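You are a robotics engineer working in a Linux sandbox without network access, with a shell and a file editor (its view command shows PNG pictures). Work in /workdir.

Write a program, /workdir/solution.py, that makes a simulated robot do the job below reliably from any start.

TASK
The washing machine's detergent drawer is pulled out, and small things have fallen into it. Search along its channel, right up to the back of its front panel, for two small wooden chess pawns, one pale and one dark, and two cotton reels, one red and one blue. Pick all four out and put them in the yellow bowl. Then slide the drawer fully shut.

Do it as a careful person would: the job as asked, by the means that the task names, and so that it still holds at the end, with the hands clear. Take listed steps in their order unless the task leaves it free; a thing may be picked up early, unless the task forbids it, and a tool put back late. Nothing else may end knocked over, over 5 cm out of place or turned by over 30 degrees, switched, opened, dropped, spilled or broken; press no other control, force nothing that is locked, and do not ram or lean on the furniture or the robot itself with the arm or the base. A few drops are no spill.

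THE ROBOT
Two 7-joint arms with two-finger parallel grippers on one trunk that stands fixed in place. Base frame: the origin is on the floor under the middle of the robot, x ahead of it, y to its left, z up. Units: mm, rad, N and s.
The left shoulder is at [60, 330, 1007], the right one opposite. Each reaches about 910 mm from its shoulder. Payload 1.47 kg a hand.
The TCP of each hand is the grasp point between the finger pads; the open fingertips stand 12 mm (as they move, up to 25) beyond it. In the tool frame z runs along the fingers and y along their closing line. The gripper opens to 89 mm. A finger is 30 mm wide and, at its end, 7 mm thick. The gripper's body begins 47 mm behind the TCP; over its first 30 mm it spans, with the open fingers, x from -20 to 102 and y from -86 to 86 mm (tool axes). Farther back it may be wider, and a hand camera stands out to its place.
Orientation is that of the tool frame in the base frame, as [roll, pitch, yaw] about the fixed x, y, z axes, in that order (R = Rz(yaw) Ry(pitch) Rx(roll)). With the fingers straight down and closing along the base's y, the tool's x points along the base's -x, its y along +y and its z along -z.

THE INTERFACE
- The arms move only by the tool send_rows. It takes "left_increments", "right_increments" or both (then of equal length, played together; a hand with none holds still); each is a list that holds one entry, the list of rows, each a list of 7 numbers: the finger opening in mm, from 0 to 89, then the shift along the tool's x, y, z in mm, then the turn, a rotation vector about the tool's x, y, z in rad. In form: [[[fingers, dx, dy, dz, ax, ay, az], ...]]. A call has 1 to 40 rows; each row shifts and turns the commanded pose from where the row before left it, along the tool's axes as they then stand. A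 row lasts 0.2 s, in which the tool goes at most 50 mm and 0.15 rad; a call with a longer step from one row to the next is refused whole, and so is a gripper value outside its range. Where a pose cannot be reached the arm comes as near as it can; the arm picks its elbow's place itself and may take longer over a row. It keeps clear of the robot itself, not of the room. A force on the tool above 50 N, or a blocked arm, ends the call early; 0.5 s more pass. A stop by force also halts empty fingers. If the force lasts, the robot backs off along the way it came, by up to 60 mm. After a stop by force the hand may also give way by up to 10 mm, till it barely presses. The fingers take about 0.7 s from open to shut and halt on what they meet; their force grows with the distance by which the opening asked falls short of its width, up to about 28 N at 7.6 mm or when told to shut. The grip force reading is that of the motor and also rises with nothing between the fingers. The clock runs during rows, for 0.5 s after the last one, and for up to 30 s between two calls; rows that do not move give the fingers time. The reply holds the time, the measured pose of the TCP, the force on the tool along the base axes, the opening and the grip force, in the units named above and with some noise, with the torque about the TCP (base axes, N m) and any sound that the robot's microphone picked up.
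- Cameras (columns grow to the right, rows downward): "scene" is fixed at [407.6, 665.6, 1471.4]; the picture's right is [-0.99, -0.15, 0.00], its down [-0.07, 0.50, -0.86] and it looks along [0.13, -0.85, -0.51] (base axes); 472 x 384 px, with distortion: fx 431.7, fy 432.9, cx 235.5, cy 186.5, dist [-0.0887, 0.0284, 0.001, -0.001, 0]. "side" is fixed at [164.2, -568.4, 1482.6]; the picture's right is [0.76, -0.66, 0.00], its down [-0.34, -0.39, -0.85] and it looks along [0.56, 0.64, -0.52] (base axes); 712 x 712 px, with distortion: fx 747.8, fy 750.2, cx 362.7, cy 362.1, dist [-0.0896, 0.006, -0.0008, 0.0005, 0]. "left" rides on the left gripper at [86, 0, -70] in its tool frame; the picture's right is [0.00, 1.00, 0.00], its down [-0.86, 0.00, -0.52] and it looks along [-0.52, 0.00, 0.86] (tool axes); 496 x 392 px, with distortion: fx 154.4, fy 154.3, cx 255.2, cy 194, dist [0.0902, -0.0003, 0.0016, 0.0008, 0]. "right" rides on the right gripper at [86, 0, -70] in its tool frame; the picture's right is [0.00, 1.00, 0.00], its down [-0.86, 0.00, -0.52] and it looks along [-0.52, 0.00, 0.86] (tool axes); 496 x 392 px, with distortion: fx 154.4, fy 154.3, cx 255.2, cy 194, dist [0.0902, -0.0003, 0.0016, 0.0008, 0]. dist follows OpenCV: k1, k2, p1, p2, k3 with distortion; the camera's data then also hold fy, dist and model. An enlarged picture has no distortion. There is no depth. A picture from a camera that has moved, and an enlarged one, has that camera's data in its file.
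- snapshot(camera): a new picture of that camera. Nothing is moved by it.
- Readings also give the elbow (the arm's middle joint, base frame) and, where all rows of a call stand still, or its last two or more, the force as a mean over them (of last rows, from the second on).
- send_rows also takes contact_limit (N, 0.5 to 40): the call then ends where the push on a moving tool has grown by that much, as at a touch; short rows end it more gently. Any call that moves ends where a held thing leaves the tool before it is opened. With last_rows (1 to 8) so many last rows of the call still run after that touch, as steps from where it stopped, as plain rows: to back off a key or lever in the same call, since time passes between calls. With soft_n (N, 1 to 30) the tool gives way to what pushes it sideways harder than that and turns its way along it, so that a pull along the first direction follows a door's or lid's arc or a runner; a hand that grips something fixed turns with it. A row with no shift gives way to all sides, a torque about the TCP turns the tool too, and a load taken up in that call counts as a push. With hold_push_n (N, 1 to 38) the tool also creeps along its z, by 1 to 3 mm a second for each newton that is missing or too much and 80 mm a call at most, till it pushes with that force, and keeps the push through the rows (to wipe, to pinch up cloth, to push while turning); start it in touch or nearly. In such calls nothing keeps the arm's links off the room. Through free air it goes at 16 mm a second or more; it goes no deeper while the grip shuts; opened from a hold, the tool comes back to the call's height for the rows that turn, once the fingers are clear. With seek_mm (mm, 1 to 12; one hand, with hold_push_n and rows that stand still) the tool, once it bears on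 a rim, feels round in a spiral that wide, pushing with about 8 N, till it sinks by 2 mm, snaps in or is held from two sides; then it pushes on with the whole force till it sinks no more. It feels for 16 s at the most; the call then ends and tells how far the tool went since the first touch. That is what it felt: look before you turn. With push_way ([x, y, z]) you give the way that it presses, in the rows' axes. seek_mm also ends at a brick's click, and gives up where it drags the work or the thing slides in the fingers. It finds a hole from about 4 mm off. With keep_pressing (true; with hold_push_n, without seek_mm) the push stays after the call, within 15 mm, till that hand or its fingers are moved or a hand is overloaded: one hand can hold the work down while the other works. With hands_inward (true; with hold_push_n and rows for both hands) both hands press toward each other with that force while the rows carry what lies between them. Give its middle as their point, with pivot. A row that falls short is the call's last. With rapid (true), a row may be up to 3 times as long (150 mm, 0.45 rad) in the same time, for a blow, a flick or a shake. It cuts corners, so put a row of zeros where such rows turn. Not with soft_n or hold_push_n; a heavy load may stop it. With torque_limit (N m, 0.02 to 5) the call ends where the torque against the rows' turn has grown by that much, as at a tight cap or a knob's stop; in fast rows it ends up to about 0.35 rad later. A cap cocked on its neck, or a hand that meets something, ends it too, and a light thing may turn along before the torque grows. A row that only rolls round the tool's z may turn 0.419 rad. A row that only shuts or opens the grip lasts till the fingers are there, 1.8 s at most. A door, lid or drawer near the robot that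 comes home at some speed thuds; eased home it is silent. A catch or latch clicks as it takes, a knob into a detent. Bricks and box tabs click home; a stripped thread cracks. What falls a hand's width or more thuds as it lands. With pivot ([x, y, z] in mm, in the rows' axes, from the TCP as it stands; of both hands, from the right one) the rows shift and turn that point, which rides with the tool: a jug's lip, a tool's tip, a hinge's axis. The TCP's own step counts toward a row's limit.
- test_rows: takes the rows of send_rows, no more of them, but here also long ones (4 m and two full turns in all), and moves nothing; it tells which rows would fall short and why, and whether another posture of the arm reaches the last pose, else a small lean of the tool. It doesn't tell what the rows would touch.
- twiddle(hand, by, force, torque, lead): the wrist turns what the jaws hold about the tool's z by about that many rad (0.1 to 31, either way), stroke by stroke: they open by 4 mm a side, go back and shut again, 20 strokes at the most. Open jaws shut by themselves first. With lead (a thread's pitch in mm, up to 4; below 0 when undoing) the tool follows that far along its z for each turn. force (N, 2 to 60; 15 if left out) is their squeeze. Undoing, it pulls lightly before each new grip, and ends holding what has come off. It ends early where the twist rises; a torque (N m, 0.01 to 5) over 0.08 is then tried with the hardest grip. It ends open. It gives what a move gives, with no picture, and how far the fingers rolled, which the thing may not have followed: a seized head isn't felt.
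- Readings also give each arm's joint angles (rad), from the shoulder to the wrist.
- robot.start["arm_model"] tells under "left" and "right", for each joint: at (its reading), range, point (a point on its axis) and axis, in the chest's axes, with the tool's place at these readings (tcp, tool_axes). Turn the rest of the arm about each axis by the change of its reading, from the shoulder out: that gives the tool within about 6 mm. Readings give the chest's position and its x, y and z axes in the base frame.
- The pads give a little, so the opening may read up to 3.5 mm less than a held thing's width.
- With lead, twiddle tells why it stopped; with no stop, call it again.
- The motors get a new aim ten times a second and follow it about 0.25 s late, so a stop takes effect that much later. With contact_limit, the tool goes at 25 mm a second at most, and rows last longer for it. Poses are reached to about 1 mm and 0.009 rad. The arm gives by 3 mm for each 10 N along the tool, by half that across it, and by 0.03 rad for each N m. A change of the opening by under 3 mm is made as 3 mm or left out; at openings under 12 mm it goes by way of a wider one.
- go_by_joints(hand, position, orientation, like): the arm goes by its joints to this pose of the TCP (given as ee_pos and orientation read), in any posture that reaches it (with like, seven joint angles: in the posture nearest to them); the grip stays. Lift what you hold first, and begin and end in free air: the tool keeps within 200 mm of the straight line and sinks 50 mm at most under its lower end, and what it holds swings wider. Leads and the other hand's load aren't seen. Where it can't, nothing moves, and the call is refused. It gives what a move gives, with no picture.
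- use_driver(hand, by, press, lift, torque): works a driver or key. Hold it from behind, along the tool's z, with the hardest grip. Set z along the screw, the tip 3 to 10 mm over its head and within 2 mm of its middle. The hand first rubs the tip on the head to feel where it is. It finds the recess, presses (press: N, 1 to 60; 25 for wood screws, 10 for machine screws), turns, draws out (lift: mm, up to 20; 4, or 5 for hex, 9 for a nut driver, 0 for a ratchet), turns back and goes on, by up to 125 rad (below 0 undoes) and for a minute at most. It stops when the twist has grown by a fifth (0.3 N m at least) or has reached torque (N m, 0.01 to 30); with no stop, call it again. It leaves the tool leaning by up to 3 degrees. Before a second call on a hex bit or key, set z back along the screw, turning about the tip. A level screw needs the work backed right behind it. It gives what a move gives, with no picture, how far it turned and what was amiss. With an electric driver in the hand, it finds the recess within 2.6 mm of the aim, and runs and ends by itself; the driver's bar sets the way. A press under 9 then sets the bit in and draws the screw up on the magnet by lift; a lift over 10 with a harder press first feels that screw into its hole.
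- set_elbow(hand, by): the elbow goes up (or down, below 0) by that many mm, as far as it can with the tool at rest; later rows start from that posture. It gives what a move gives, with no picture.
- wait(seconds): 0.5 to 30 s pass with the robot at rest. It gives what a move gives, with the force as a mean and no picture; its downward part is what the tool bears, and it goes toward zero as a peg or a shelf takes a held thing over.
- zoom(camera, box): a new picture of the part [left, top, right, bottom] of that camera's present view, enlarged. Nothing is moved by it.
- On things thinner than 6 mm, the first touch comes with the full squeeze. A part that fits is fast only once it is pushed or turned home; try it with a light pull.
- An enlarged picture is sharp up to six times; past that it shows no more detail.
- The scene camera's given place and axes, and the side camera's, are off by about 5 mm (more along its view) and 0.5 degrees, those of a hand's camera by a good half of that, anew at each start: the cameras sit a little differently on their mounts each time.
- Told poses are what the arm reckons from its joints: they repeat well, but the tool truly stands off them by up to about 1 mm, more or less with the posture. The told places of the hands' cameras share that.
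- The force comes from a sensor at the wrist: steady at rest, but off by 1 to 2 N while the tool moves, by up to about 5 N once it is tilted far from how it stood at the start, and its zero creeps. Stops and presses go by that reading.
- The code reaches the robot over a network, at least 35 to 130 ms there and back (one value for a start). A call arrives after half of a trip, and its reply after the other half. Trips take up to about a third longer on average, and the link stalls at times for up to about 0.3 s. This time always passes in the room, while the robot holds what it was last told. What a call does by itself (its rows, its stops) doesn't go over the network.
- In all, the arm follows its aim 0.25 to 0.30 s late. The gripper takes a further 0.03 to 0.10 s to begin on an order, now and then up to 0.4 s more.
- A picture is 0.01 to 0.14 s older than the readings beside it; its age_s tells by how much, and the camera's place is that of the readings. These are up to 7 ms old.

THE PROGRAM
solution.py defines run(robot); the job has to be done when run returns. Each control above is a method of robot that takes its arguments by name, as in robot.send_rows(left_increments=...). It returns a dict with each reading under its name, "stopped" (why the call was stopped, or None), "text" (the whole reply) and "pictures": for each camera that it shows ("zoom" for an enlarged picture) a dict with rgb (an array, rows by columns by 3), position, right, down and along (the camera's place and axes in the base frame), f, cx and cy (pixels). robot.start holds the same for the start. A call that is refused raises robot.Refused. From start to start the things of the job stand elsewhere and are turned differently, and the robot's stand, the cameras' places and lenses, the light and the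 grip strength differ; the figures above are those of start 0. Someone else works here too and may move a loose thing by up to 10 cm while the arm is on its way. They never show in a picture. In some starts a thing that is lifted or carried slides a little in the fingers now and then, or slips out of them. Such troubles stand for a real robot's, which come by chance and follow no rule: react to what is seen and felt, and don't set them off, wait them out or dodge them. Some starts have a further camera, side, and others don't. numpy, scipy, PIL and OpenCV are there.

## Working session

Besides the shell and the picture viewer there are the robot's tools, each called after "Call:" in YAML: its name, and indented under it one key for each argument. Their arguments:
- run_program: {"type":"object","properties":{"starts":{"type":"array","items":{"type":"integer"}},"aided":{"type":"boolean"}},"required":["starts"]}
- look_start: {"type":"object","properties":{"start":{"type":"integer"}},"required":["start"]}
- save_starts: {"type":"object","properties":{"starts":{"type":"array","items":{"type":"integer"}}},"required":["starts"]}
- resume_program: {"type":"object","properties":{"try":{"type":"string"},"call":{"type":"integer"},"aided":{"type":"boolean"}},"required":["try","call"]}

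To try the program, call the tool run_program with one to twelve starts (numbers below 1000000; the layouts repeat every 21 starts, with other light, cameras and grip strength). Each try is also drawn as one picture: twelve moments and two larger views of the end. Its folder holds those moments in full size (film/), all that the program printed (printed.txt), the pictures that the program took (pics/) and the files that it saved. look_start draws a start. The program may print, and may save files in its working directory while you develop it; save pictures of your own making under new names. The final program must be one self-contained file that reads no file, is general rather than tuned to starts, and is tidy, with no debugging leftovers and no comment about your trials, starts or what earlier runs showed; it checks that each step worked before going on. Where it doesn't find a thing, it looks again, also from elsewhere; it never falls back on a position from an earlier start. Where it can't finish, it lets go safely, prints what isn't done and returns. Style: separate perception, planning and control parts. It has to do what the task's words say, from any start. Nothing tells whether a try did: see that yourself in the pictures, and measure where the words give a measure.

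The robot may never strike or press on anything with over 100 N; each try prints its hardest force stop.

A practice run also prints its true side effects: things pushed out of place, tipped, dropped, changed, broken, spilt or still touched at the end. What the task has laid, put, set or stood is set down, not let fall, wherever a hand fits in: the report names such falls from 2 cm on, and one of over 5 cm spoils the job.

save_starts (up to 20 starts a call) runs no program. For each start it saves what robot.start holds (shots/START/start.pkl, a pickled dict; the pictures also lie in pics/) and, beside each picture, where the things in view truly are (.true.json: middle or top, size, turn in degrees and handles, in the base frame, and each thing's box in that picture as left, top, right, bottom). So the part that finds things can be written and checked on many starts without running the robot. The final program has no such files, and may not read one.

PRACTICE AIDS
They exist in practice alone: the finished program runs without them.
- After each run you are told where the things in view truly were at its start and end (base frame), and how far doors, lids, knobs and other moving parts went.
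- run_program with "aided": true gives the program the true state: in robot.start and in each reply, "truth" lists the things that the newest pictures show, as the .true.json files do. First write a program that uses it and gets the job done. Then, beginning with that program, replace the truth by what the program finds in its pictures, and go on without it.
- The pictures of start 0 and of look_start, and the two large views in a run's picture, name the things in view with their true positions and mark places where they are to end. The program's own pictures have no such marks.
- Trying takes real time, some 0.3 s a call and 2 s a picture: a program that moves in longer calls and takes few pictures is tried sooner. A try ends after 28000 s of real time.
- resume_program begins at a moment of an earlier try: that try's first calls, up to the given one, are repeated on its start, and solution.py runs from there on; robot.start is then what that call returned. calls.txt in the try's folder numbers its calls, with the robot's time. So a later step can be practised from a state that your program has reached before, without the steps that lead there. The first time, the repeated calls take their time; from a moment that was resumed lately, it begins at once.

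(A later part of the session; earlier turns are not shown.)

View /workdir/runs/039_start94519/film.png

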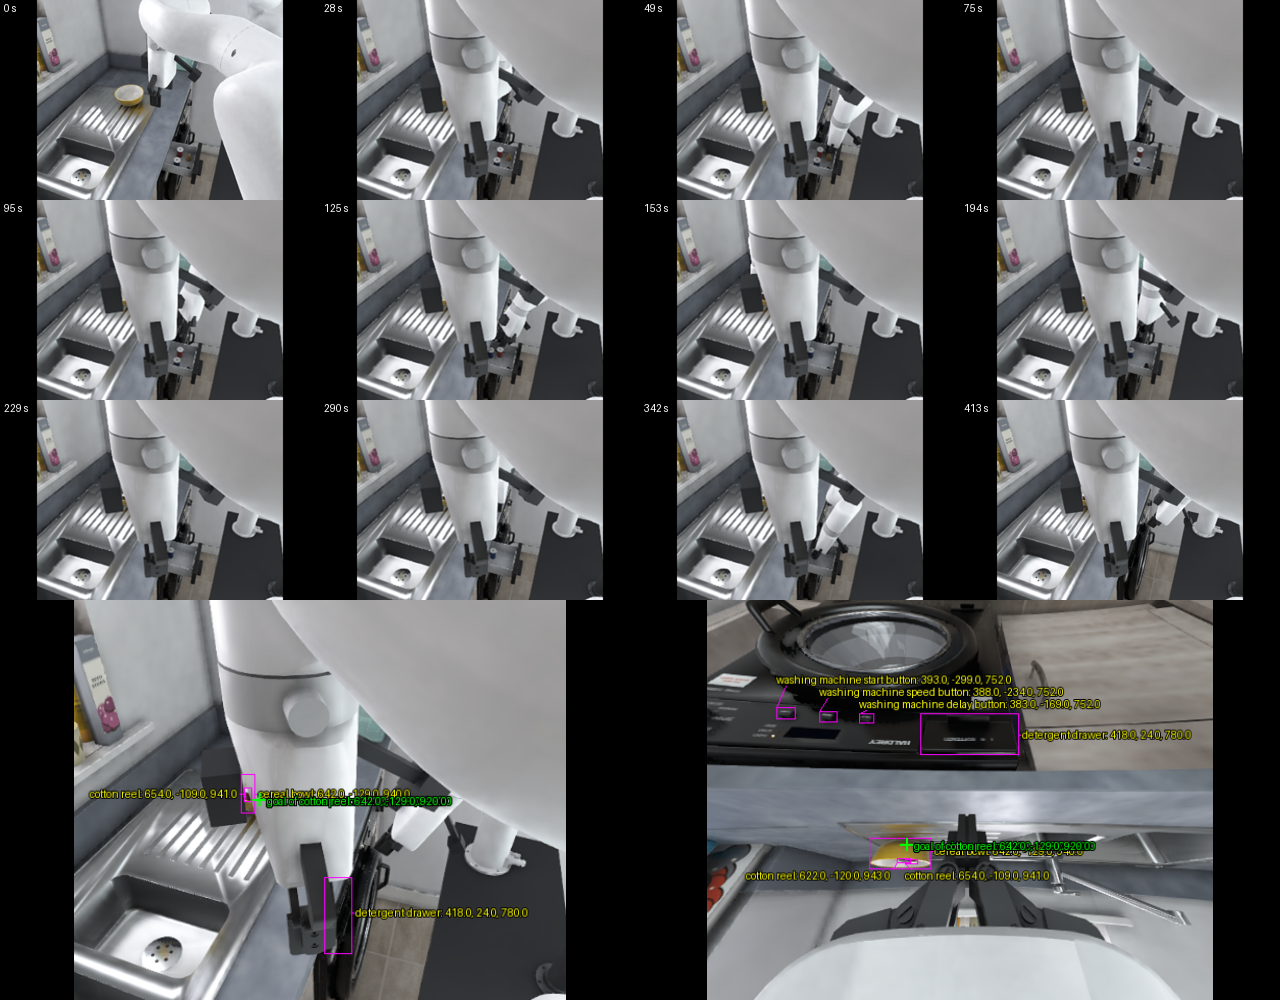

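Call:
run_program:
  starts: [7356,9458,43,25]

```text
start 7356: the program ran to its end; ended at 387 s after 276 calls; force stops 0; side effects: none; picture: runs/040_start7356/film.png
truly, at the start (base frame, mm): chess pawn middle [326.0, -36.0, 780.0], turned -93.0 degrees; cereal bowl middle [791.0, -77.0, 940.0], turned 178.0 degrees; chess pawn middle [329.0, 14.0, 780.0], turned -93.0 degrees; cotton reel middle [369.0, -43.0, 784.0], turned -93.0 degrees; cotton reel middle [372.0, 17.0, 784.0], turned -93.0 degrees; detergent drawer middle [327.0, -9.0, 780.0], slid to 130.0 (shut 0.0, open 130.0)
truly, at the end (base frame, mm): chess pawn middle [806.0, -97.0, 937.0], turned -55.0 degrees; cereal bowl middle [790.0, -77.0, 940.0], turned 178.0 degrees; chess pawn middle [776.0, -97.0, 937.0], turned -66.0 degrees; cotton reel middle [797.0, -61.0, 934.0], turned -81.0 degrees; cotton reel middle [762.0, -77.0, 948.0], turned -123.0 degrees; detergent drawer middle [456.0, -16.0, 780.0], slid to -0.0 (shut 0.0, open 130.0); washing machine delay button middle [396.0, -203.0, 752.0], slid to -0.0 (shut 0.0, open 2.0); washing machine speed button middle [393.0, -268.0, 752.0], slid to -0.0 (shut 0.0, open 2.0); washing machine start button middle [389.0, -333.0, 752.0], slid to -0.0 (shut 0.0, open 2.0)
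truly, parts that move: detergent drawer slides from 0 (shut) to 130 (open) mm: 130 at the start, -0 to 130 on the way, -0 at the end; washing machine delay button slides from 0 (shut) to 2 (open) mm: -0 at the start, -0 to -0 on the way, -0 at the end; washing machine speed button slides from 0 (shut) to 2 (open) mm: -0 at the start, -0 to -0 on the way, -0 at the end; washing machine programme dial turns from 0 (shut) to 315 (open) degrees: 0 at the start, 0 to 0 on the way, 0 at the end; washing machine start button slides from 0 (shut) to 2 (open) mm: -0 at the start, -0 to -0 on the way, -0 at the end; washer door turns from 0 (shut) to 125 (open) degrees: 0 at the start, 0 to 0 on the way, 0 at the end; kitchen tap lever turns from 0 (shut) to 28 (open) degrees: -0 at the start, -0 to -0 on the way, -0 at the end; tap spout turns from 0 (shut) to 85 (open) degrees: 0 at the start, 0 to 0 on the way, 0 at the end
The red reel has slipped out of the fingers.
Done: both pawns and both reels are in the bowl, and the drawer is shut.

start 9458: the program ran to its end; ended at 358 s after 231 calls; force stops 0; side effects: none; picture: runs/040_start9458/film.png
truly, at the start (base frame, mm): chess pawn middle [410.0, -41.0, 780.0], turned 26.0 degrees; cereal bowl middle [829.0, 23.0, 940.0], turned -167.0 degrees; chess pawn middle [420.0, 52.0, 780.0], turned 163.0 degrees; cotton reel middle [468.0, -28.0, 784.0], turned -94.0 degrees; cotton reel middle [472.0, 32.0, 784.0], turned -94.0 degrees; detergent drawer middle [426.0, 7.0, 780.0], slid to 130.0 (shut 0.0, open 130.0)
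truly, at the end (base frame, mm): chess pawn middle [825.0, -2.0, 940.0], turned 34.0 degrees; cereal bowl middle [828.0, 23.0, 940.0], turned -168.0 degrees; chess pawn middle [798.0, 29.0, 930.0], turned -130.0 degrees; cotton reel middle [850.0, 29.0, 941.0], turned -83.0 degrees; cotton reel middle [821.0, 44.0, 941.0], turned -103.0 degrees; detergent drawer middle [556.0, -1.0, 780.0], slid to -0.0 (shut 0.0, open 130.0); washing machine delay button middle [493.0, -188.0, 752.0], slid to -0.0 (shut 0.0, open 2.0); washing machine speed button middle [489.0, -252.0, 752.0], slid to -0.0 (shut 0.0, open 2.0)
truly, parts that move: detergent drawer slides from 0 (shut) to 130 (open) mm: 130 at the start, -0 to 130 on the way, -0 at the end; washing machine delay button slides from 0 (shut) to 2 (open) mm: -0 at the start, -0 to -0 on the way, -0 at the end; washing machine speed button slides from 0 (shut) to 2 (open) mm: -0 at the start, -0 to -0 on the way, -0 at the end; washing machine start button slides from 0 (shut) to 2 (open) mm: -0 at the start, -0 to -0 on the way, -0 at the end; washing machine programme dial turns from 0 (shut) to 315 (open) degrees: 0 at the start, 0 to 0 on the way, 0 at the end; washer door turns from 0 (shut) to 125 (open) degrees: 0 at the start, 0 to 0 on the way, 0 at the end; kitchen tap lever turns from 0 (shut) to 28 (open) degrees: -0 at the start, -0 to -0 on the way, -0 at the end; tap spout turns from 0 (shut) to 85 (open) degrees: 0 at the start, 0 to 0 on the way, 0 at the end
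Done: both pawns and both reels are in the bowl, and the drawer is shut.

start 43: the program ran to its end; ended at 425 s after 326 calls; force stops 0; side effects: none; picture: runs/040_start43/film.png
truly, at the start (base frame, mm): chess pawn middle [336.0, 112.0, 780.0], turned -91.0 degrees; cereal bowl middle [855.0, 100.0, 940.0], turned 142.0 degrees; chess pawn middle [335.0, 185.0, 780.0], turned 112.0 degrees; cotton reel middle [378.0, 106.0, 784.0], turned -91.0 degrees; cotton reel middle [379.0, 166.0, 784.0], turned -91.0 degrees; detergent drawer middle [335.0, 139.0, 780.0], slid to 130.0 (shut 0.0, open 130.0); washing machine delay button middle [412.0, -52.0, 752.0], slid to -0.0 (shut 0.0, open 2.0); washing machine speed button middle [411.0, -117.0, 752.0], slid to -0.0 (shut 0.0, open 2.0); washing machine start button middle [410.0, -182.0, 752.0], slid to -0.0 (shut 0.0, open 2.0)
truly, at the end (base frame, mm): chess pawn middle [873.0, 78.0, 941.0], turned -118.0 degrees; cereal bowl middle [853.0, 98.0, 940.0], turned 140.0 degrees; chess pawn middle [849.0, 71.0, 941.0], turned 115.0 degrees; cotton reel middle [874.0, 107.0, 941.0], turned -88.0 degrees; cotton reel middle [833.0, 113.0, 944.0], turned -41.0 degrees; detergent drawer middle [465.0, 137.0, 780.0], slid to -0.0 (shut 0.0, open 130.0); washing machine delay button middle [412.0, -52.0, 752.0], slid to -0.0 (shut 0.0, open 2.0); washing machine speed button middle [411.0, -117.0, 752.0], slid to -0.0 (shut 0.0, open 2.0); laundry capsule middle [464.0, -478.0, 944.0], turned -91.0 degrees; laundry capsule middle [464.0, -528.0, 944.0], turned -91.0 degrees; laundry capsule middle [464.0, -478.0, 924.0], turned -91.0 degrees; fabric softener bottle middle [602.0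, -460.0, 1045.0], turned -101.0 degrees; laundry capsule tub middle [487.0, -503.0, 952.0], turned -91.0 degrees; washing machine start button middle [410.0, -182.0, 752.0], slid to -0.0 (shut 0.0, open 2.0); laundry capsule middle [510.0, -479.0, 924.0], turned -91.0 degrees; laundry capsule middle [510.0, -529.0, 924.0], turned -91.0 degrees
truly, parts that move: detergent drawer slides from 0 (shut) to 130 (open) mm: 130 at the start, -0 to 130 on the way, -0 at the end; washing machine delay button slides from 0 (shut) to 2 (open) mm: -0 at the start, -0 to -0 on the way, -0 at the end; washing machine speed button slides from 0 (shut) to 2 (open) mm: -0 at the start, -0 to -0 on the way, -0 at the end; washing machine start button slides from 0 (shut) to 2 (open) mm: -0 at the start, -0 to -0 on the way, -0 at the end; washer door turns from 0 (shut) to 125 (open) degrees: 0 at the start, 0 to 0 on the way, 0 at the end; washing machine programme dial turns from 0 (shut) to 315 (open) degrees: 0 at the start, 0 to 0 on the way, 0 at the end; kitchen tap lever turns from 0 (shut) to 28 (open) degrees: -0 at the start, -0 to -0 on the way, -0 at the end; tap spout turns from 0 (shut) to 85 (open) degrees: 0 at the start, 0 to 0 on the way, 0 at the end
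The blue reel has slipped out of the fingers.
Done: both pawns and both reels are in the bowl, and the drawer is shut.

start 25: the program ran to its end; ended at 265 s after 145 calls; force stops 0; side effects: none; picture: runs/040_start25/film.png
truly, at the start (base frame, mm): chess pawn middle [343.0, 104.0, 780.0], turned -85.0 degrees; cereal bowl middle [584.0, 105.0, 940.0], turned -86.0 degrees; chess pawn middle [339.0, 154.0, 780.0], turned -85.0 degrees; cotton reel middle [386.0, 103.0, 784.0], turned -85.0 degrees; cotton reel middle [381.0, 163.0, 784.0], turned -85.0 degrees; detergent drawer middle [339.0, 131.0, 780.0], slid to 130.0 (shut 0.0, open 130.0)
truly, at the end (base frame, mm): chess pawn middle [594.0, 85.0, 939.0], turned -76.0 degrees; cereal bowl middle [584.0, 105.0, 940.0], turned -86.0 degrees; chess pawn middle [568.0, 88.0, 939.0], turned -97.0 degrees; cotton reel middle [595.0, 112.0, 941.0], turned -6.0 degrees; cotton reel middle [566.0, 120.0, 941.0], turned -165.0 degrees; detergent drawer middle [469.0, 142.0, 780.0], slid to -0.0 (shut 0.0, open 130.0); washing machine delay button middle [435.0, -52.0, 752.0], slid to -0.0 (shut 0.0, open 2.0); washing machine speed button middle [440.0, -116.0, 752.0], slid to -0.0 (shut 0.0, open 2.0); washing machine start button middle [445.0, -181.0, 752.0], slid to -0.0 (shut 0.0, open 2.0); laundry capsule middle [528.0, -470.0, 944.0], turned -85.0 degrees; laundry capsule middle [532.0, -520.0, 944.0], turned -85.0 degrees; laundry capsule middle [528.0, -470.0, 924.0], turned -85.0 degrees; laundry capsule tub middle [553.0, -493.0, 952.0], turned -85.0 degrees
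truly, parts that move: detergent drawer slides from 0 (shut) to 130 (open) mm: 130 at the start, -0 to 130 on the way, -0 at the end; washing machine delay button slides from 0 (shut) to 2 (open) mm: -0 at the start, -0 to -0 on the way, -0 at the end; washing machine speed button slides from 0 (shut) to 2 (open) mm: -0 at the start, -0 to -0 on the way, -0 at the end; washer door turns from 0 (shut) to 125 (open) degrees: 0 at the start, 0 to 0 on the way, 0 at the end; washing machine programme dial turns from 0 (shut) to 315 (open) degrees: 0 at the start, 0 to 0 on the way, 0 at the end; washing machine start button slides from 0 (shut) to 2 (open) mm: -0 at the start, -0 to -0 on the way, -0 at the end
Done: both pawns and both reels are in the bowl, and the drawer is shut.
```

Call:
run_program:
  starts: [147001,157502,168003,178504,189005,199507,210009,220510,231011,241514,252017,262519]

```text
start 147001: the program ran to its end; ended at 326 s after 213 calls; force stops 0; side effects: none; picture: runs/041_start147001/film.png
truly, at the start (base frame, mm): chess pawn middle [336.0, 112.0, 780.0], turned -91.0 degrees; cereal bowl middle [855.0, 100.0, 940.0], turned 142.0 degrees; chess pawn middle [335.0, 185.0, 780.0], turned 112.0 degrees; cotton reel middle [378.0, 106.0, 784.0], turned -91.0 degrees; cotton reel middle [379.0, 166.0, 784.0], turned -91.0 degrees; detergent drawer middle [335.0, 139.0, 780.0], slid to 130.0 (shut 0.0, open 130.0)
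truly, at the end (base frame, mm): chess pawn middle [872.0, 80.0, 941.0], turned -116.0 degrees; cereal bowl middle [852.0, 99.0, 940.0], turned 141.0 degrees; chess pawn middle [843.0, 76.0, 939.0], turned 170.0 degrees; cotton reel middle [872.0, 108.0, 943.0], turned -77.0 degrees; cotton reel middle [842.0, 121.0, 941.0], turned -112.0 degrees; detergent drawer middle [465.0, 137.0, 780.0], slid to -0.0 (shut 0.0, open 130.0); washing machine delay button middle [412.0, -52.0, 752.0], slid to -0.0 (shut 0.0, open 2.0); washing machine speed button middle [411.0, -117.0, 752.0], slid to -0.0 (shut 0.0, open 2.0); laundry capsule middle [464.0, -478.0, 944.0], turned -91.0 degrees; laundry capsule middle [463.0, -528.0, 944.0], turned -91.0 degrees; laundry capsule middle [464.0, -478.0, 924.0], turned -91.0 degrees; fabric softener bottle middle [602.0, -460.0, 1045.0], turned -101.0 degrees; laundry capsule tub middle [487.0, -503.0, 952.0], turned -91.0 degrees; washing machine start button middle [410.0, -182.0, 752.0], slid to -0.0 (shut 0.0, open 2.0); laundry capsule middle [463.0, -528.0, 924.0], turned -91.0 degrees; laundry capsule middle [510.0, -479.0, 924.0], turned -91.0 degrees
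truly, parts that move: detergent drawer slides from 0 (shut) to 130 (open) mm: 130 at the start, -0 to 130 on the way, -0 at the end; washing machine delay button slides from 0 (shut) to 2 (open) mm: -0 at the start, -0 to -0 on the way, -0 at the end; washing machine speed button slides from 0 (shut) to 2 (open) mm: -0 at the start, -0 to -0 on the way, -0 at the end; washing machine start button slides from 0 (shut) to 2 (open) mm: -0 at the start, -0 to -0 on the way, -0 at the end; washer door turns from 0 (shut) to 125 (open) degrees: 0 at the start, 0 to 0 on the way, 0 at the end; washing machine programme dial turns from 0 (shut) to 315 (open) degrees: 0 at the start, 0 to 0 on the way, 0 at the end; kitchen tap lever turns from 0 (shut) to 28 (open) degrees: -0 at the start, -0 to -0 on the way, -0 at the end
Done: both pawns and both reels are in the bowl, and the drawer is shut.

start 157502: the program ran to its end; ended at 551 s after 297 calls; force stops 0; side effects: none; picture: runs/041_start157502/film.png
truly, at the start (base frame, mm): chess pawn middle [383.0, 27.0, 780.0], turned -89.0 degrees; cereal bowl middle [760.0, 58.0, 940.0], turned -12.0 degrees; chess pawn middle [382.0, 77.0, 780.0], turned -89.0 degrees; cotton reel middle [426.0, 23.0, 784.0], turned -89.0 degrees; cotton reel middle [425.0, 83.0, 784.0], turned -89.0 degrees; detergent drawer middle [381.0, 55.0, 780.0], slid to 130.0 (shut 0.0, open 130.0); washing machine delay button middle [465.0, -134.0, 752.0], slid to -0.0 (shut 0.0, open 2.0)
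truly, at the end (base frame, mm): chess pawn middle [776.0, 37.0, 940.0], turned -116.0 degrees; cereal bowl middle [760.0, 58.0, 940.0], turned -11.0 degrees; chess pawn middle [747.0, 38.0, 939.0], turned -77.0 degrees; cotton reel middle [778.0, 72.0, 941.0], turned -77.0 degrees; cotton reel middle [744.0, 72.0, 941.0], turned -101.0 degrees; detergent drawer middle [511.0, 57.0, 780.0], slid to -0.0 (shut 0.0, open 130.0); washing machine delay button middle [465.0, -134.0, 752.0], slid to -0.0 (shut 0.0, open 2.0); washing machine speed button middle [466.0, -199.0, 752.0], slid to -0.0 (shut 0.0, open 2.0)
truly, parts that move: detergent drawer slides from 0 (shut) to 130 (open) mm: 130 at the start, -0 to 130 on the way, -0 at the end; washing machine delay button slides from 0 (shut) to 2 (open) mm: -0 at the start, -0 to -0 on the way, -0 at the end; washing machine speed button slides from 0 (shut) to 2 (open) mm: -0 at the start, -0 to -0 on the way, -0 at the end; washing machine start button slides from 0 (shut) to 2 (open) mm: -0 at the start, -0 to -0 on the way, -0 at the end; washer door turns from 0 (shut) to 125 (open) degrees: 0 at the start, 0 to 0 on the way, 0 at the end; washing machine programme dial turns from 0 (shut) to 315 (open) degrees: 0 at the start, 0 to 0 on the way, 0 at the end; kitchen tap lever turns from 0 (shut) to 28 (open) degrees: -0 at the start, -0 to -0 on the way, -0 at the end; tap spout turns from 0 (shut) to 85 (open) degrees: 0 at the start, 0 to 0 on the way, 0 at the end
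Done: both pawns and both reels are in the bowl, and the drawer is shut.

start 168003: the program ran to its end; ended at 325 s after 170 calls; force stops 0; side effects: none; picture: runs/041_start168003/film.png
truly, at the start (base frame, mm): chess pawn middle [256.0, 81.0, 780.0], turned -92.0 degrees; cereal bowl middle [569.0, -51.0, 940.0], turned 136.0 degrees; chess pawn middle [246.0, 150.0, 780.0], turned -27.0 degrees; cotton reel middle [299.0, 74.0, 784.0], turned -92.0 degrees; cotton reel middle [312.0, 140.0, 784.0], turned 172.0 degrees; detergent drawer middle [256.0, 108.0, 780.0], slid to 130.0 (shut 0.0, open 130.0)
truly, at the end (base frame, mm): chess pawn middle [575.0, -75.0, 937.0], turned -91.0 degrees; cereal bowl middle [569.0, -51.0, 940.0], turned 136.0 degrees; chess pawn middle [548.0, -65.0, 940.0], turned -46.0 degrees; cotton reel middle [582.0, -48.0, 941.0], turned -17.0 degrees; cotton reel middle [558.0, -31.0, 941.0], turned 135.0 degrees; detergent drawer middle [386.0, 103.0, 780.0], slid to -0.0 (shut 0.0, open 130.0); washing machine delay button middle [329.0, -85.0, 752.0], slid to -0.0 (shut 0.0, open 2.0); fabric softener bottle middle [508.0, -498.0, 1045.0], turned -102.0 degrees; laundry capsule middle [370.0, -512.0, 944.0], turned -92.0 degrees; washing machine speed button middle [326.0, -150.0, 752.0], slid to -0.0 (shut 0.0, open 2.0); laundry capsule middle [370.0, -512.0, 924.0], turned -92.0 degrees; laundry capsule tub middle [391.0, -538.0, 952.0], turned -92.0 degrees; laundry capsule middle [367.0, -562.0, 944.0], turned -92.0 degrees; cookery book middle [571.0, -511.0, 1035.0], turned -92.0 degrees; laundry capsule middle [415.0, -514.0, 924.0], turned -92.0 degrees; laundry capsule middle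 [413.0, -564.0, 924.0], turned -92.0 degrees
truly, parts that move: detergent drawer slides from 0 (shut) to 130 (open) mm: 130 at the start, -0 to 130 on the way, -0 at the end; washing machine delay button slides from 0 (shut) to 2 (open) mm: -0 at the start, -0 to -0 on the way, -0 at the end; washing machine speed button slides from 0 (shut) to 2 (open) mm: -0 at the start, -0 to -0 on the way, -0 at the end; washing machine start button slides from 0 (shut) to 2 (open) mm: -0 at the start, -0 to -0 on the way, -0 at the end; washer door turns from 0 (shut) to 125 (open) degrees: 0 at the start, 0 to 0 on the way, 0 at the end; washing machine programme dial turns from 0 (shut) to 315 (open) degrees: 0 at the start, 0 to 0 on the way, 0 at the end
Done: both pawns and both reels are in the bowl, and the drawer is shut.

start 178504: the program ran to its end; ended at 258 s after 137 calls; force stops 0; side effects: none; picture: runs/041_start178504/film.png
truly, at the start (base frame, mm): chess pawn middle [343.0, 104.0, 780.0], turned -85.0 degrees; cereal bowl middle [584.0, 105.0, 940.0], turned -86.0 degrees; chess pawn middle [339.0, 154.0, 780.0], turned -85.0 degrees; cotton reel middle [386.0, 103.0, 784.0], turned -85.0 degrees; cotton reel middle [381.0, 163.0, 784.0], turned -85.0 degrees; detergent drawer middle [339.0, 131.0, 780.0], slid to 130.0 (shut 0.0, open 130.0)
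truly, at the end (base frame, mm): chess pawn middle [567.0, 90.0, 937.0], turned -87.0 degrees; cereal bowl middle [584.0, 105.0, 940.0], turned -86.0 degrees; chess pawn middle [593.0, 85.0, 937.0], turned 1.0 degrees; cotton reel middle [599.0, 114.0, 941.0], turned -3.0 degrees; cotton reel middle [570.0, 124.0, 941.0], turned -124.0 degrees; detergent drawer middle [469.0, 142.0, 780.0], slid to -0.0 (shut 0.0, open 130.0); washing machine delay button middle [435.0, -52.0, 752.0], slid to -0.0 (shut 0.0, open 2.0); washing machine speed button middle [440.0, -116.0, 752.0], slid to -0.0 (shut 0.0, open 2.0); washing machine start button middle [445.0, -181.0, 752.0], slid to -0.0 (shut 0.0, open 2.0); laundry capsule middle [528.0, -470.0, 944.0], turned -85.0 degrees; laundry capsule middle [532.0, -520.0, 944.0], turned -85.0 degrees; laundry capsule middle [528.0, -470.0, 924.0], turned -85.0 degrees; laundry capsule tub middle [553.0, -493.0, 952.0], turned -85.0 degrees
truly, parts that move: detergent drawer slides from 0 (shut) to 130 (open) mm: 130 at the start, -0 to 130 on the way, -0 at the end; washing machine delay button slides from 0 (shut) to 2 (open) mm: -0 at the start, -0 to -0 on the way, -0 at the end; washing machine speed button slides from 0 (shut) to 2 (open) mm: -0 at the start, -0 to -0 on the way, -0 at the end; washer door turns from 0 (shut) to 125 (open) degrees: 0 at the start, 0 to 0 on the way, 0 at the end; washing machine programme dial turns from 0 (shut) to 315 (open) degrees: 0 at the start, 0 to 0 on the way, 0 at the end; washing machine start button slides from 0 (shut) to 2 (open) mm: -0 at the start, -0 to -0 on the way, -0 at the end
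Done: both pawns and both reels are in the bowl, and the drawer is shut.

start 189005: the program ran to its end; ended at 264 s after 143 calls; force stops 0; side effects: none; picture: runs/041_start189005/film.png
truly, at the start (base frame, mm): chess pawn middle [352.0, 78.0, 780.0], turned -88.0 degrees; cereal bowl middle [628.0, 161.0, 940.0], turned -92.0 degrees; chess pawn middle [351.0, 128.0, 780.0], turned -88.0 degrees; cotton reel middle [395.0, 75.0, 784.0], turned -88.0 degrees; cotton reel middle [394.0, 135.0, 784.0], turned -88.0 degrees; detergent drawer middle [350.0, 106.0, 780.0], slid to 130.0 (shut 0.0, open 130.0); washing machine delay button middle [435.0, -82.0, 752.0], slid to -0.0 (shut 0.0, open 2.0)
truly, at the end (base frame, mm): chess pawn middle [640.0, 141.0, 939.0], turned -70.0 degrees; cereal bowl middle [628.0, 161.0, 940.0], turned -92.0 degrees; chess pawn middle [610.0, 143.0, 937.0], turned -87.0 degrees; cotton reel middle [610.0, 177.0, 941.0], turned -63.0 degrees; cotton reel middle [640.0, 172.0, 941.0], turned -72.0 degrees; detergent drawer middle [480.0, 109.0, 780.0], slid to -0.0 (shut 0.0, open 130.0); washing machine delay button middle [435.0, -82.0, 752.0], slid to -0.0 (shut 0.0, open 2.0); washing machine speed button middle [437.0, -147.0, 752.0], slid to -0.0 (shut 0.0, open 2.0); laundry capsule middle [505.0, -506.0, 944.0], turned -88.0 degrees; washing machine start button middle [439.0, -212.0, 752.0], slid to -0.0 (shut 0.0, open 2.0); laundry capsule middle [507.0, -556.0, 944.0], turned -88.0 degrees; laundry capsule tub middle [529.0, -530.0, 952.0], turned -88.0 degrees; fabric softener bottle middle [643.0, -482.0, 1045.0], turned -98.0 degrees
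truly, parts that move: detergent drawer slides from 0 (shut) to 130 (open) mm: 130 at the start, -0 to 130 on the way, -0 at the end; washing machine delay button slides from 0 (shut) to 2 (open) mm: -0 at the start, -0 to -0 on the way, -0 at the end; washing machine speed button slides from 0 (shut) to 2 (open) mm: -0 at the start, -0 to -0 on the way, -0 at the end; washing machine start button slides from 0 (shut) to 2 (open) mm: -0 at the start, -0 to -0 on the way, -0 at the end; washer door turns from 0 (shut) to 125 (open) degrees: 0 at the start, 0 to 0 on the way, 0 at the end; washing machine programme dial turns from 0 (shut) to 315 (open) degrees: 0 at the start, 0 to 0 on the way, 0 at the end; kitchen tap lever turns from 0 (shut) to 28 (open) degrees: -0 at the start, -0 to -0 on the way, -0 at the end; tap spout turns from 0 (shut) to 85 (open) degrees: 0 at the start, 0 to 0 on the way, 0 at the end
Done: both pawns and both reels are in the bowl, and the drawer is shut.

start 199507: the program ran to its end; ended at 305 s after 172 calls; force stops 0; side effects: none; picture: runs/041_start199507/film.png
truly, at the start (base frame, mm): chess pawn middle [295.0, 151.0, 780.0], turned -85.0 degrees; cereal bowl middle [677.0, 17.0, 940.0], turned 125.0 degrees; chess pawn middle [291.0, 201.0, 780.0], turned -85.0 degrees; cotton reel middle [338.0, 150.0, 784.0], turned -85.0 degrees; cotton reel middle [333.0, 210.0, 784.0], turned -85.0 degrees; detergent drawer middle [291.0, 178.0, 780.0], slid to 130.0 (shut 0.0, open 130.0); washing machine delay button middle [388.0, -4.0, 752.0], slid to -0.0 (shut 0.0, open 2.0); washing machine speed button middle [394.0, -69.0, 752.0], slid to -0.0 (shut 0.0, open 2.0); washing machine start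 button middle [400.0, -133.0, 752.0], slid to -0.0 (shut 0.0, open 2.0)
truly, at the end (base frame, mm): chess pawn middle [686.0, -4.0, 939.0], turned -126.0 degrees; cereal bowl middle [677.0, 17.0, 940.0], turned 125.0 degrees; chess pawn middle [660.0, -1.0, 937.0], turned -99.0 degrees; cotton reel middle [663.0, 35.0, 943.0], turned -80.0 degrees; cotton reel middle [696.0, 28.0, 943.0], turned -88.0 degrees; detergent drawer middle [421.0, 190.0, 780.0], slid to -0.0 (shut 0.0, open 130.0); washing machine delay button middle [388.0, -4.0, 752.0], slid to -0.0 (shut 0.0, open 2.0); washing machine speed button middle [394.0, -69.0, 752.0], slid to -0.0 (shut 0.0, open 2.0); laundry capsule middle [485.0, -422.0, 944.0], turned -85.0 degrees; laundry capsule middle [489.0, -472.0, 944.0], turned -85.0 degrees; laundry capsule middle [485.0, -422.0, 924.0], turned -85.0 degrees; laundry capsule tub middle [510.0, -445.0, 952.0], turned -85.0 degrees; fabric softener bottle middle [620.0, -389.0, 1045.0], turned -95.0 degrees; laundry capsule middle [489.0, -472.0, 924.0], turned -85.0 degrees; washing machine start button middle [400.0, -133.0, 752.0], slid to -0.0 (shut 0.0, open 2.0); laundry capsule middle [531.0, -418.0, 924.0], turned -85.0 degrees
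truly, parts that move: detergent drawer slides from 0 (shut) to 130 (open) mm: 130 at the start, -0 to 130 on the way, -0 at the end; washing machine delay button slides from 0 (shut) to 2 (open) mm: -0 at the start, -0 to -0 on the way, -0 at the end; washing machine speed button slides from 0 (shut) to 2 (open) mm: -0 at the start, -0 to -0 on the way, -0 at the end; washing machine start button slides from 0 (shut) to 2 (open) mm: -0 at the start, -0 to -0 on the way, -0 at the end; washer door turns from 0 (shut) to 125 (open) degrees: 0 at the start, 0 to 0 on the way, 0 at the end; washing machine programme dial turns from 0 (shut) to 315 (open) degrees: 0 at the start, 0 to 0 on the way, 0 at the end
Done: both pawns and both reels are in the bowl, and the drawer is shut.

start 210009: the program ran to its end; ended at 275 s after 170 calls; force stops 0; side effects: none; picture: runs/041_start210009/film.png
truly, at the start (base frame, mm): chess pawn middle [311.0, 29.0, 780.0], turned -96.0 degrees; cereal bowl middle [681.0, 5.0, 940.0], turned -121.0 degrees; chess pawn middle [316.0, 78.0, 780.0], turned -96.0 degrees; cotton reel middle [353.0, 19.0, 784.0], turned -96.0 degrees; cotton reel middle [360.0, 79.0, 784.0], turned -96.0 degrees; detergent drawer middle [313.0, 56.0, 780.0], slid to 130.0 (shut 0.0, open 130.0); washing machine delay button middle [371.0, -142.0, 752.0], slid to -0.0 (shut 0.0, open 2.0); washing machine speed button middle [364.0, -207.0, 752.0], slid to -0.0 (shut 0.0, open 2.0)
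truly, at the end (base frame, mm): chess pawn middle [689.0, -17.0, 937.0], turned -96.0 degrees; cereal bowl middle [681.0, 5.0, 940.0], turned -121.0 degrees; chess pawn middle [663.0, -9.0, 939.0], turned -96.0 degrees; cotton reel middle [701.0, 18.0, 941.0], turned -87.0 degrees; cotton reel middle [669.0, 24.0, 941.0], turned -158.0 degrees; detergent drawer middle [442.0, 42.0, 780.0], slid to -0.0 (shut 0.0, open 130.0); washing machine delay button middle [371.0, -142.0, 752.0], slid to -0.0 (shut 0.0, open 2.0); washing machine speed button middle [364.0, -207.0, 752.0], slid to -0.0 (shut 0.0, open 2.0); fabric softener bottle middle [522.0, -566.0, 1045.0], turned -106.0 degrees; laundry capsule middle [382.0, -571.0, 944.0], turned -96.0 degrees; laundry capsule middle [382.0, -571.0, 924.0], turned -96.0 degrees; washing machine start button middle [357.0, -271.0, 752.0], slid to -0.0 (shut 0.0, open 2.0); laundry capsule tub middle [402.0, -598.0, 952.0], turned -96.0 degrees; laundry capsule middle [377.0, -620.0, 944.0], turned -96.0 degrees; laundry capsule middle [428.0, -576.0, 924.0], turned -96.0 degrees; cookery book middle [583.0, -583.0, 1035.0], turned -96.0 degrees
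truly, parts that move: detergent drawer slides from 0 (shut) to 130 (open) mm: 130 at the start, -0 to 130 on the way, -0 at the end; washing machine delay button slides from 0 (shut) to 2 (open) mm: -0 at the start, -0 to -0 on the way, -0 at the end; washing machine speed button slides from 0 (shut) to 2 (open) mm: -0 at the start, -0 to -0 on the way, -0 at the end; washing machine start button slides from 0 (shut) to 2 (open) mm: -0 at the start, -0 to -0 on the way, -0 at the end; washer door turns from 0 (shut) to 125 (open) degrees: 0 at the start, 0 to 0 on the way, 0 at the end; washing machine programme dial turns from 0 (shut) to 315 (open) degrees: 0 at the start, 0 to 0 on the way, 0 at the end; kitchen tap lever turns from 0 (shut) to 28 (open) degrees: -0 at the start, -0 to -0 on the way, -0 at the end; tap spout turns from 0 (shut) to 85 (open) degrees: 0 at the start, 0 to 0 on the way, 0 at the end
Done: both pawns and both reels are in the bowl, and the drawer is shut.

start 220510: the program ran to its end; ended at 403 s after 281 calls; force stops 0; side effects: none; picture: runs/041_start220510/film.png
truly, at the start (base frame, mm): chess pawn middle [451.0, 9.0, 780.0], turned -48.0 degrees; cereal bowl middle [789.0, 73.0, 940.0], turned -166.0 degrees; chess pawn middle [401.0, 45.0, 780.0], turned 94.0 degrees; cotton reel middle [487.0, 34.0, 784.0], turned -48.0 degrees; cotton reel middle [447.0, 79.0, 784.0], turned -48.0 degrees; detergent drawer middle [432.0, 29.0, 780.0], slid to 130.0 (shut 0.0, open 130.0)
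truly, at the end (base frame, mm): chess pawn middle [805.0, 55.0, 940.0], turned -116.0 degrees; cereal bowl middle [789.0, 75.0, 940.0], turned -167.0 degrees; chess pawn middle [782.0, 53.0, 937.0], turned 59.0 degrees; cotton reel middle [808.0, 88.0, 941.0], turned -83.0 degrees; cotton reel middle [773.0, 86.0, 932.0], turned -27.0 degrees; detergent drawer middle [529.0, 115.0, 780.0], slid to -0.0 (shut 0.0, open 130.0); washing machine delay button middle [618.0, -60.0, 752.0], slid to -0.0 (shut 0.0, open 2.0); washing machine speed button middle [661.0, -109.0, 752.0], slid to -0.0 (shut 0.0, open 2.0); washing machine start button middle [704.0, -157.0, 752.0], slid to -0.0 (shut 0.0, open 2.0)
truly, parts that move: detergent drawer slides from 0 (shut) to 130 (open) mm: 130 at the start, -0 to 130 on the way, -0 at the end; washing machine delay button slides from 0 (shut) to 2 (open) mm: -0 at the start, -0 to -0 on the way, -0 at the end; washing machine speed button slides from 0 (shut) to 2 (open) mm: -0 at the start, -0 to -0 on the way, -0 at the end; washing machine start button slides from 0 (shut) to 2 (open) mm: -0 at the start, -0 to -0 on the way, -0 at the end; washer door turns from 0 (shut) to 125 (open) degrees: 0 at the start, 0 to 0 on the way, 0 at the end; washing machine programme dial turns from 0 (shut) to 315 (open) degrees: 0 at the start, 0 to 0 on the way, 0 at the end; kitchen tap lever turns from 0 (shut) to 28 (open) degrees: -0 at the start, -0 to -0 on the way, -0 at the end; tap spout turns from 0 (shut) to 85 (open) degrees: 0 at the start, 0 to 0 on the way, 0 at the end
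The blue reel has slipped out of the fingers.
Done: both pawns and both reels are in the bowl, and the drawer is shut.

start 231011: the program ran to its end; ended at 637 s after 313 calls; force stops 0; side effects: none; picture: runs/041_start231011/film.png
truly, at the start (base frame, mm): chess pawn middle [354.0, -110.0, 780.0], turned -16.0 degrees; cereal bowl middle [657.0, -94.0, 940.0], turned -69.0 degrees; chess pawn middle [370.0, -40.0, 780.0], turned -93.0 degrees; cotton reel middle [423.0, -89.0, 784.0], turned 17.0 degrees; cotton reel middle [413.0, -38.0, 784.0], turned -93.0 degrees; detergent drawer middle [367.0, -63.0, 780.0], slid to 130.0 (shut 0.0, open 130.0)
truly, at the end (base frame, mm): chess pawn middle [641.0, -113.0, 937.0], turned -4.0 degrees; cereal bowl middle [657.0, -94.0, 940.0], turned -69.0 degrees; chess pawn middle [669.0, -113.0, 937.0], turned -141.0 degrees; cotton reel middle [642.0, -78.0, 941.0], turned 1.0 degrees; cotton reel middle [672.0, -76.0, 941.0], turned -100.0 degrees; detergent drawer middle [497.0, -69.0, 780.0], slid to -0.0 (shut 0.0, open 130.0); washing machine delay button middle [438.0, -257.0, 752.0], slid to -0.0 (shut 0.0, open 2.0); washing machine speed button middle [434.0, -322.0, 752.0], slid to -0.0 (shut 0.0, open 2.0); washing machine start button middle [431.0, -387.0, 752.0], slid to -0.0 (shut 0.0, open 2.0)
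truly, parts that move: detergent drawer slides from 0 (shut) to 130 (open) mm: 130 at the start, -0 to 130 on the way, -0 at the end; washing machine delay button slides from 0 (shut) to 2 (open) mm: -0 at the start, -0 to -0 on the way, -0 at the end; washing machine speed button slides from 0 (shut) to 2 (open) mm: -0 at the start, -0 to -0 on the way, -0 at the end; washing machine programme dial turns from 0 (shut) to 315 (open) degrees: 0 at the start, 0 to 0 on the way, 0 at the end; washing machine start button slides from 0 (shut) to 2 (open) mm: -0 at the start, -0 to -0 on the way, -0 at the end; washer door turns from 0 (shut) to 125 (open) degrees: 0 at the start, 0 to 0 on the way, 0 at the end; kitchen tap lever turns from 0 (shut) to 28 (open) degrees: -0 at the start, -0 to -0 on the way, -0 at the end
Done: both pawns and both reels are in the bowl, and the drawer is shut.

start 241514: the program ran to its end; ended at 320 s after 161 calls; force stops 0; side effects: none; picture: runs/041_start241514/film.png
truly, at the start (base frame, mm): chess pawn middle [281.0, 17.0, 780.0], turned 72.0 degrees; cereal bowl middle [615.0, -105.0, 940.0], turned 15.0 degrees; chess pawn middle [294.0, 104.0, 780.0], turned 59.0 degrees; cotton reel middle [337.0, 32.0, 784.0], turned -91.0 degrees; cotton reel middle [338.0, 92.0, 784.0], turned -91.0 degrees; detergent drawer middle [294.0, 65.0, 780.0], slid to 130.0 (shut 0.0, open 130.0)
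truly, at the end (base frame, mm): chess pawn middle [603.0, -128.0, 940.0], turned 60.0 degrees; cereal bowl middle [614.0, -105.0, 940.0], turned 15.0 degrees; chess pawn middle [629.0, -125.0, 937.0], turned 132.0 degrees; cotton reel middle [596.0, -93.0, 941.0], turned -21.0 degrees; cotton reel middle [624.0, -83.0, 941.0], turned -179.0 degrees; detergent drawer middle [424.0, 62.0, 780.0], slid to -0.0 (shut 0.0, open 130.0); washing machine delay button middle [370.0, -127.0, 752.0], slid to -0.0 (shut 0.0, open 2.0); washing machine speed button middle [369.0, -192.0, 752.0], slid to -0.0 (shut 0.0, open 2.0); washing machine start button middle [367.0, -257.0, 752.0], slid to -0.0 (shut 0.0, open 2.0)
truly, parts that move: detergent drawer slides from 0 (shut) to 130 (open) mm: 130 at the start, -0 to 130 on the way, -0 at the end; washing machine delay button slides from 0 (shut) to 2 (open) mm: -0 at the start, -0 to -0 on the way, -0 at the end; washing machine speed button slides from 0 (shut) to 2 (open) mm: -0 at the start, -0 to -0 on the way, -0 at the end; washing machine start button slides from 0 (shut) to 2 (open) mm: -0 at the start, -0 to -0 on the way, -0 at the end; washing machine programme dial turns from 0 (shut) to 315 (open) degrees: 0 at the start, 0 to 0 on the way, 0 at the end; washer door turns from 0 (shut) to 125 (open) degrees: 0 at the start, 0 to 0 on the way, 0 at the end
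Done: both pawns and both reels are in the bowl, and the drawer is shut.

start 252017: the program ran to its end; ended at 297 s after 188 calls; force stops 0; side effects: none; picture: runs/041_start252017/film.png
truly, at the start (base frame, mm): chess pawn middle [258.0, -26.0, 780.0], turned -87.0 degrees; cereal bowl middle [780.0, 58.0, 940.0], turned -145.0 degrees; chess pawn middle [255.0, 24.0, 780.0], turned -87.0 degrees; cotton reel middle [301.0, -28.0, 784.0], turned -87.0 degrees; cotton reel middle [297.0, 32.0, 784.0], turned -87.0 degrees; detergent drawer middle [255.0, 1.0, 780.0], slid to 130.0 (shut 0.0, open 130.0)
truly, at the end (base frame, mm): chess pawn middle [772.0, 34.0, 937.0], turned -118.0 degrees; cereal bowl middle [780.0, 57.0, 940.0], turned -145.0 degrees; chess pawn middle [800.0, 37.0, 941.0], turned -112.0 degrees; cotton reel middle [766.0, 72.0, 941.0], turned -54.0 degrees; cotton reel middle [798.0, 72.0, 941.0], turned -154.0 degrees; detergent drawer middle [385.0, 9.0, 780.0], slid to -0.0 (shut 0.0, open 130.0); fabric softener bottle middle [566.0, -577.0, 1045.0], turned -97.0 degrees; laundry capsule middle [429.0, -605.0, 944.0], turned -87.0 degrees; laundry capsule middle [429.0, -605.0, 924.0], turned -87.0 degrees
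truly, parts that move: detergent drawer slides from 0 (shut) to 130 (open) mm: 130 at the start, -0 to 130 on the way, -0 at the end; washing machine delay button slides from 0 (shut) to 2 (open) mm: -0 at the start, -0 to -0 on the way, -0 at the end; washing machine speed button slides from 0 (shut) to 2 (open) mm: -0 at the start, -0 to -0 on the way, -0 at the end; washing machine start button slides from 0 (shut) to 2 (open) mm: -0 at the start, -0 to -0 on the way, -0 at the end; washer door turns from 0 (shut) to 125 (open) degrees: 0 at the start, 0 to 0 on the way, 0 at the end; kitchen tap lever turns from 0 (shut) to 28 (open) degrees: -0 at the start, -0 to -0 on the way, -0 at the end; tap spout turns from 0 (shut) to 85 (open) degrees: 0 at the start, 0 to 0 on the way, 0 at the end; washing machine programme dial turns from 0 (shut) to 315 (open) degrees: 0 at the start, 0 to 0 on the way, 0 at the end
Done: both pawns and both reels are in the bowl, and the drawer is shut.

start 262519: the program ran to its end; ended at 305 s after 159 calls; force stops 0; side effects: none; picture: runs/041_start262519/film.png
truly, at the start (base frame, mm): chess pawn middle [291.0, -13.0, 780.0], turned -86.0 degrees; cereal bowl middle [642.0, -129.0, 940.0], turned -57.0 degrees; chess pawn middle [275.0, 57.0, 780.0], turned 56.0 degrees; cotton reel middle [335.0, -15.0, 784.0], turned -86.0 degrees; cotton reel middle [330.0, 45.0, 784.0], turned -86.0 degrees; detergent drawer middle [288.0, 14.0, 780.0], slid to 130.0 (shut 0.0, open 130.0)
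truly, at the end (base frame, mm): chess pawn middle [651.0, -150.0, 937.0], turned -142.0 degrees; cereal bowl middle [642.0, -129.0, 940.0], turned -57.0 degrees; chess pawn middle [624.0, -150.0, 940.0], turned 75.0 degrees; cotton reel middle [660.0, -113.0, 941.0], turned -98.0 degrees; cotton reel middle [624.0, -114.0, 944.0], turned -153.0 degrees; detergent drawer middle [418.0, 24.0, 780.0], slid to -0.0 (shut 0.0, open 130.0); washing machine delay button middle [383.0, -169.0, 752.0], slid to -0.0 (shut 0.0, open 2.0); washing machine speed button middle [388.0, -234.0, 752.0], slid to -0.0 (shut 0.0, open 2.0); washing machine start button middle [393.0, -299.0, 752.0], slid to -0.0 (shut 0.0, open 2.0)
truly, parts that move: detergent drawer slides from 0 (shut) to 130 (open) mm: 130 at the start, -0 to 130 on the way, -0 at the end; washing machine delay button slides from 0 (shut) to 2 (open) mm: -0 at the start, -0 to -0 on the way, -0 at the end; washing machine speed button slides from 0 (shut) to 2 (open) mm: -0 at the start, -0 to -0 on the way, -0 at the end; washing machine start button slides from 0 (shut) to 2 (open) mm: -0 at the start, -0 to -0 on the way, -0 at the end; washing machine programme dial turns from 0 (shut) to 315 (open) degrees: 0 at the start, 0 to 0 on the way, 0 at the end; washer door turns from 0 (shut) to 125 (open) degrees: 0 at the start, 0 to 0 on the way, 0 at the end
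Done: both pawns and both reels are in the bowl, and the drawer is shut.
```

```bash
cd /workdir && cmp solution.py final_v039.py && echo unchanged; grep -n -E 'open\(|pickle|imwrite|imread|np\.(load|save)|truth|sleep|print\(' solution.py; grep -c slipped runs/0{39,40,41}_start*/printed.txt | grep -v ':0'; grep -L '^Done' runs/0{39,40,41}_start*/printed.txt
```

```text
unchanged
786:def way_into_open(item, others, drawer, most):
807:    wanted = way_into_open(item, others, drawer, 30)
834:    shift = way_into_open(item, others, drawer, 18)
1313:            print(f"The {self.held.name} has slipped out of the fingers.")
1493:        print("Done: both pawns and both reels are in the bowl, and the drawer is shut.")
1496:        print(f"Stopped, because {trouble}. Not done: {'; '.join(job.left_undone())}.")
runs/040_start43/printed.txt:1
runs/040_start7356/printed.txt:1
runs/041_start220510/printed.txt:1
```

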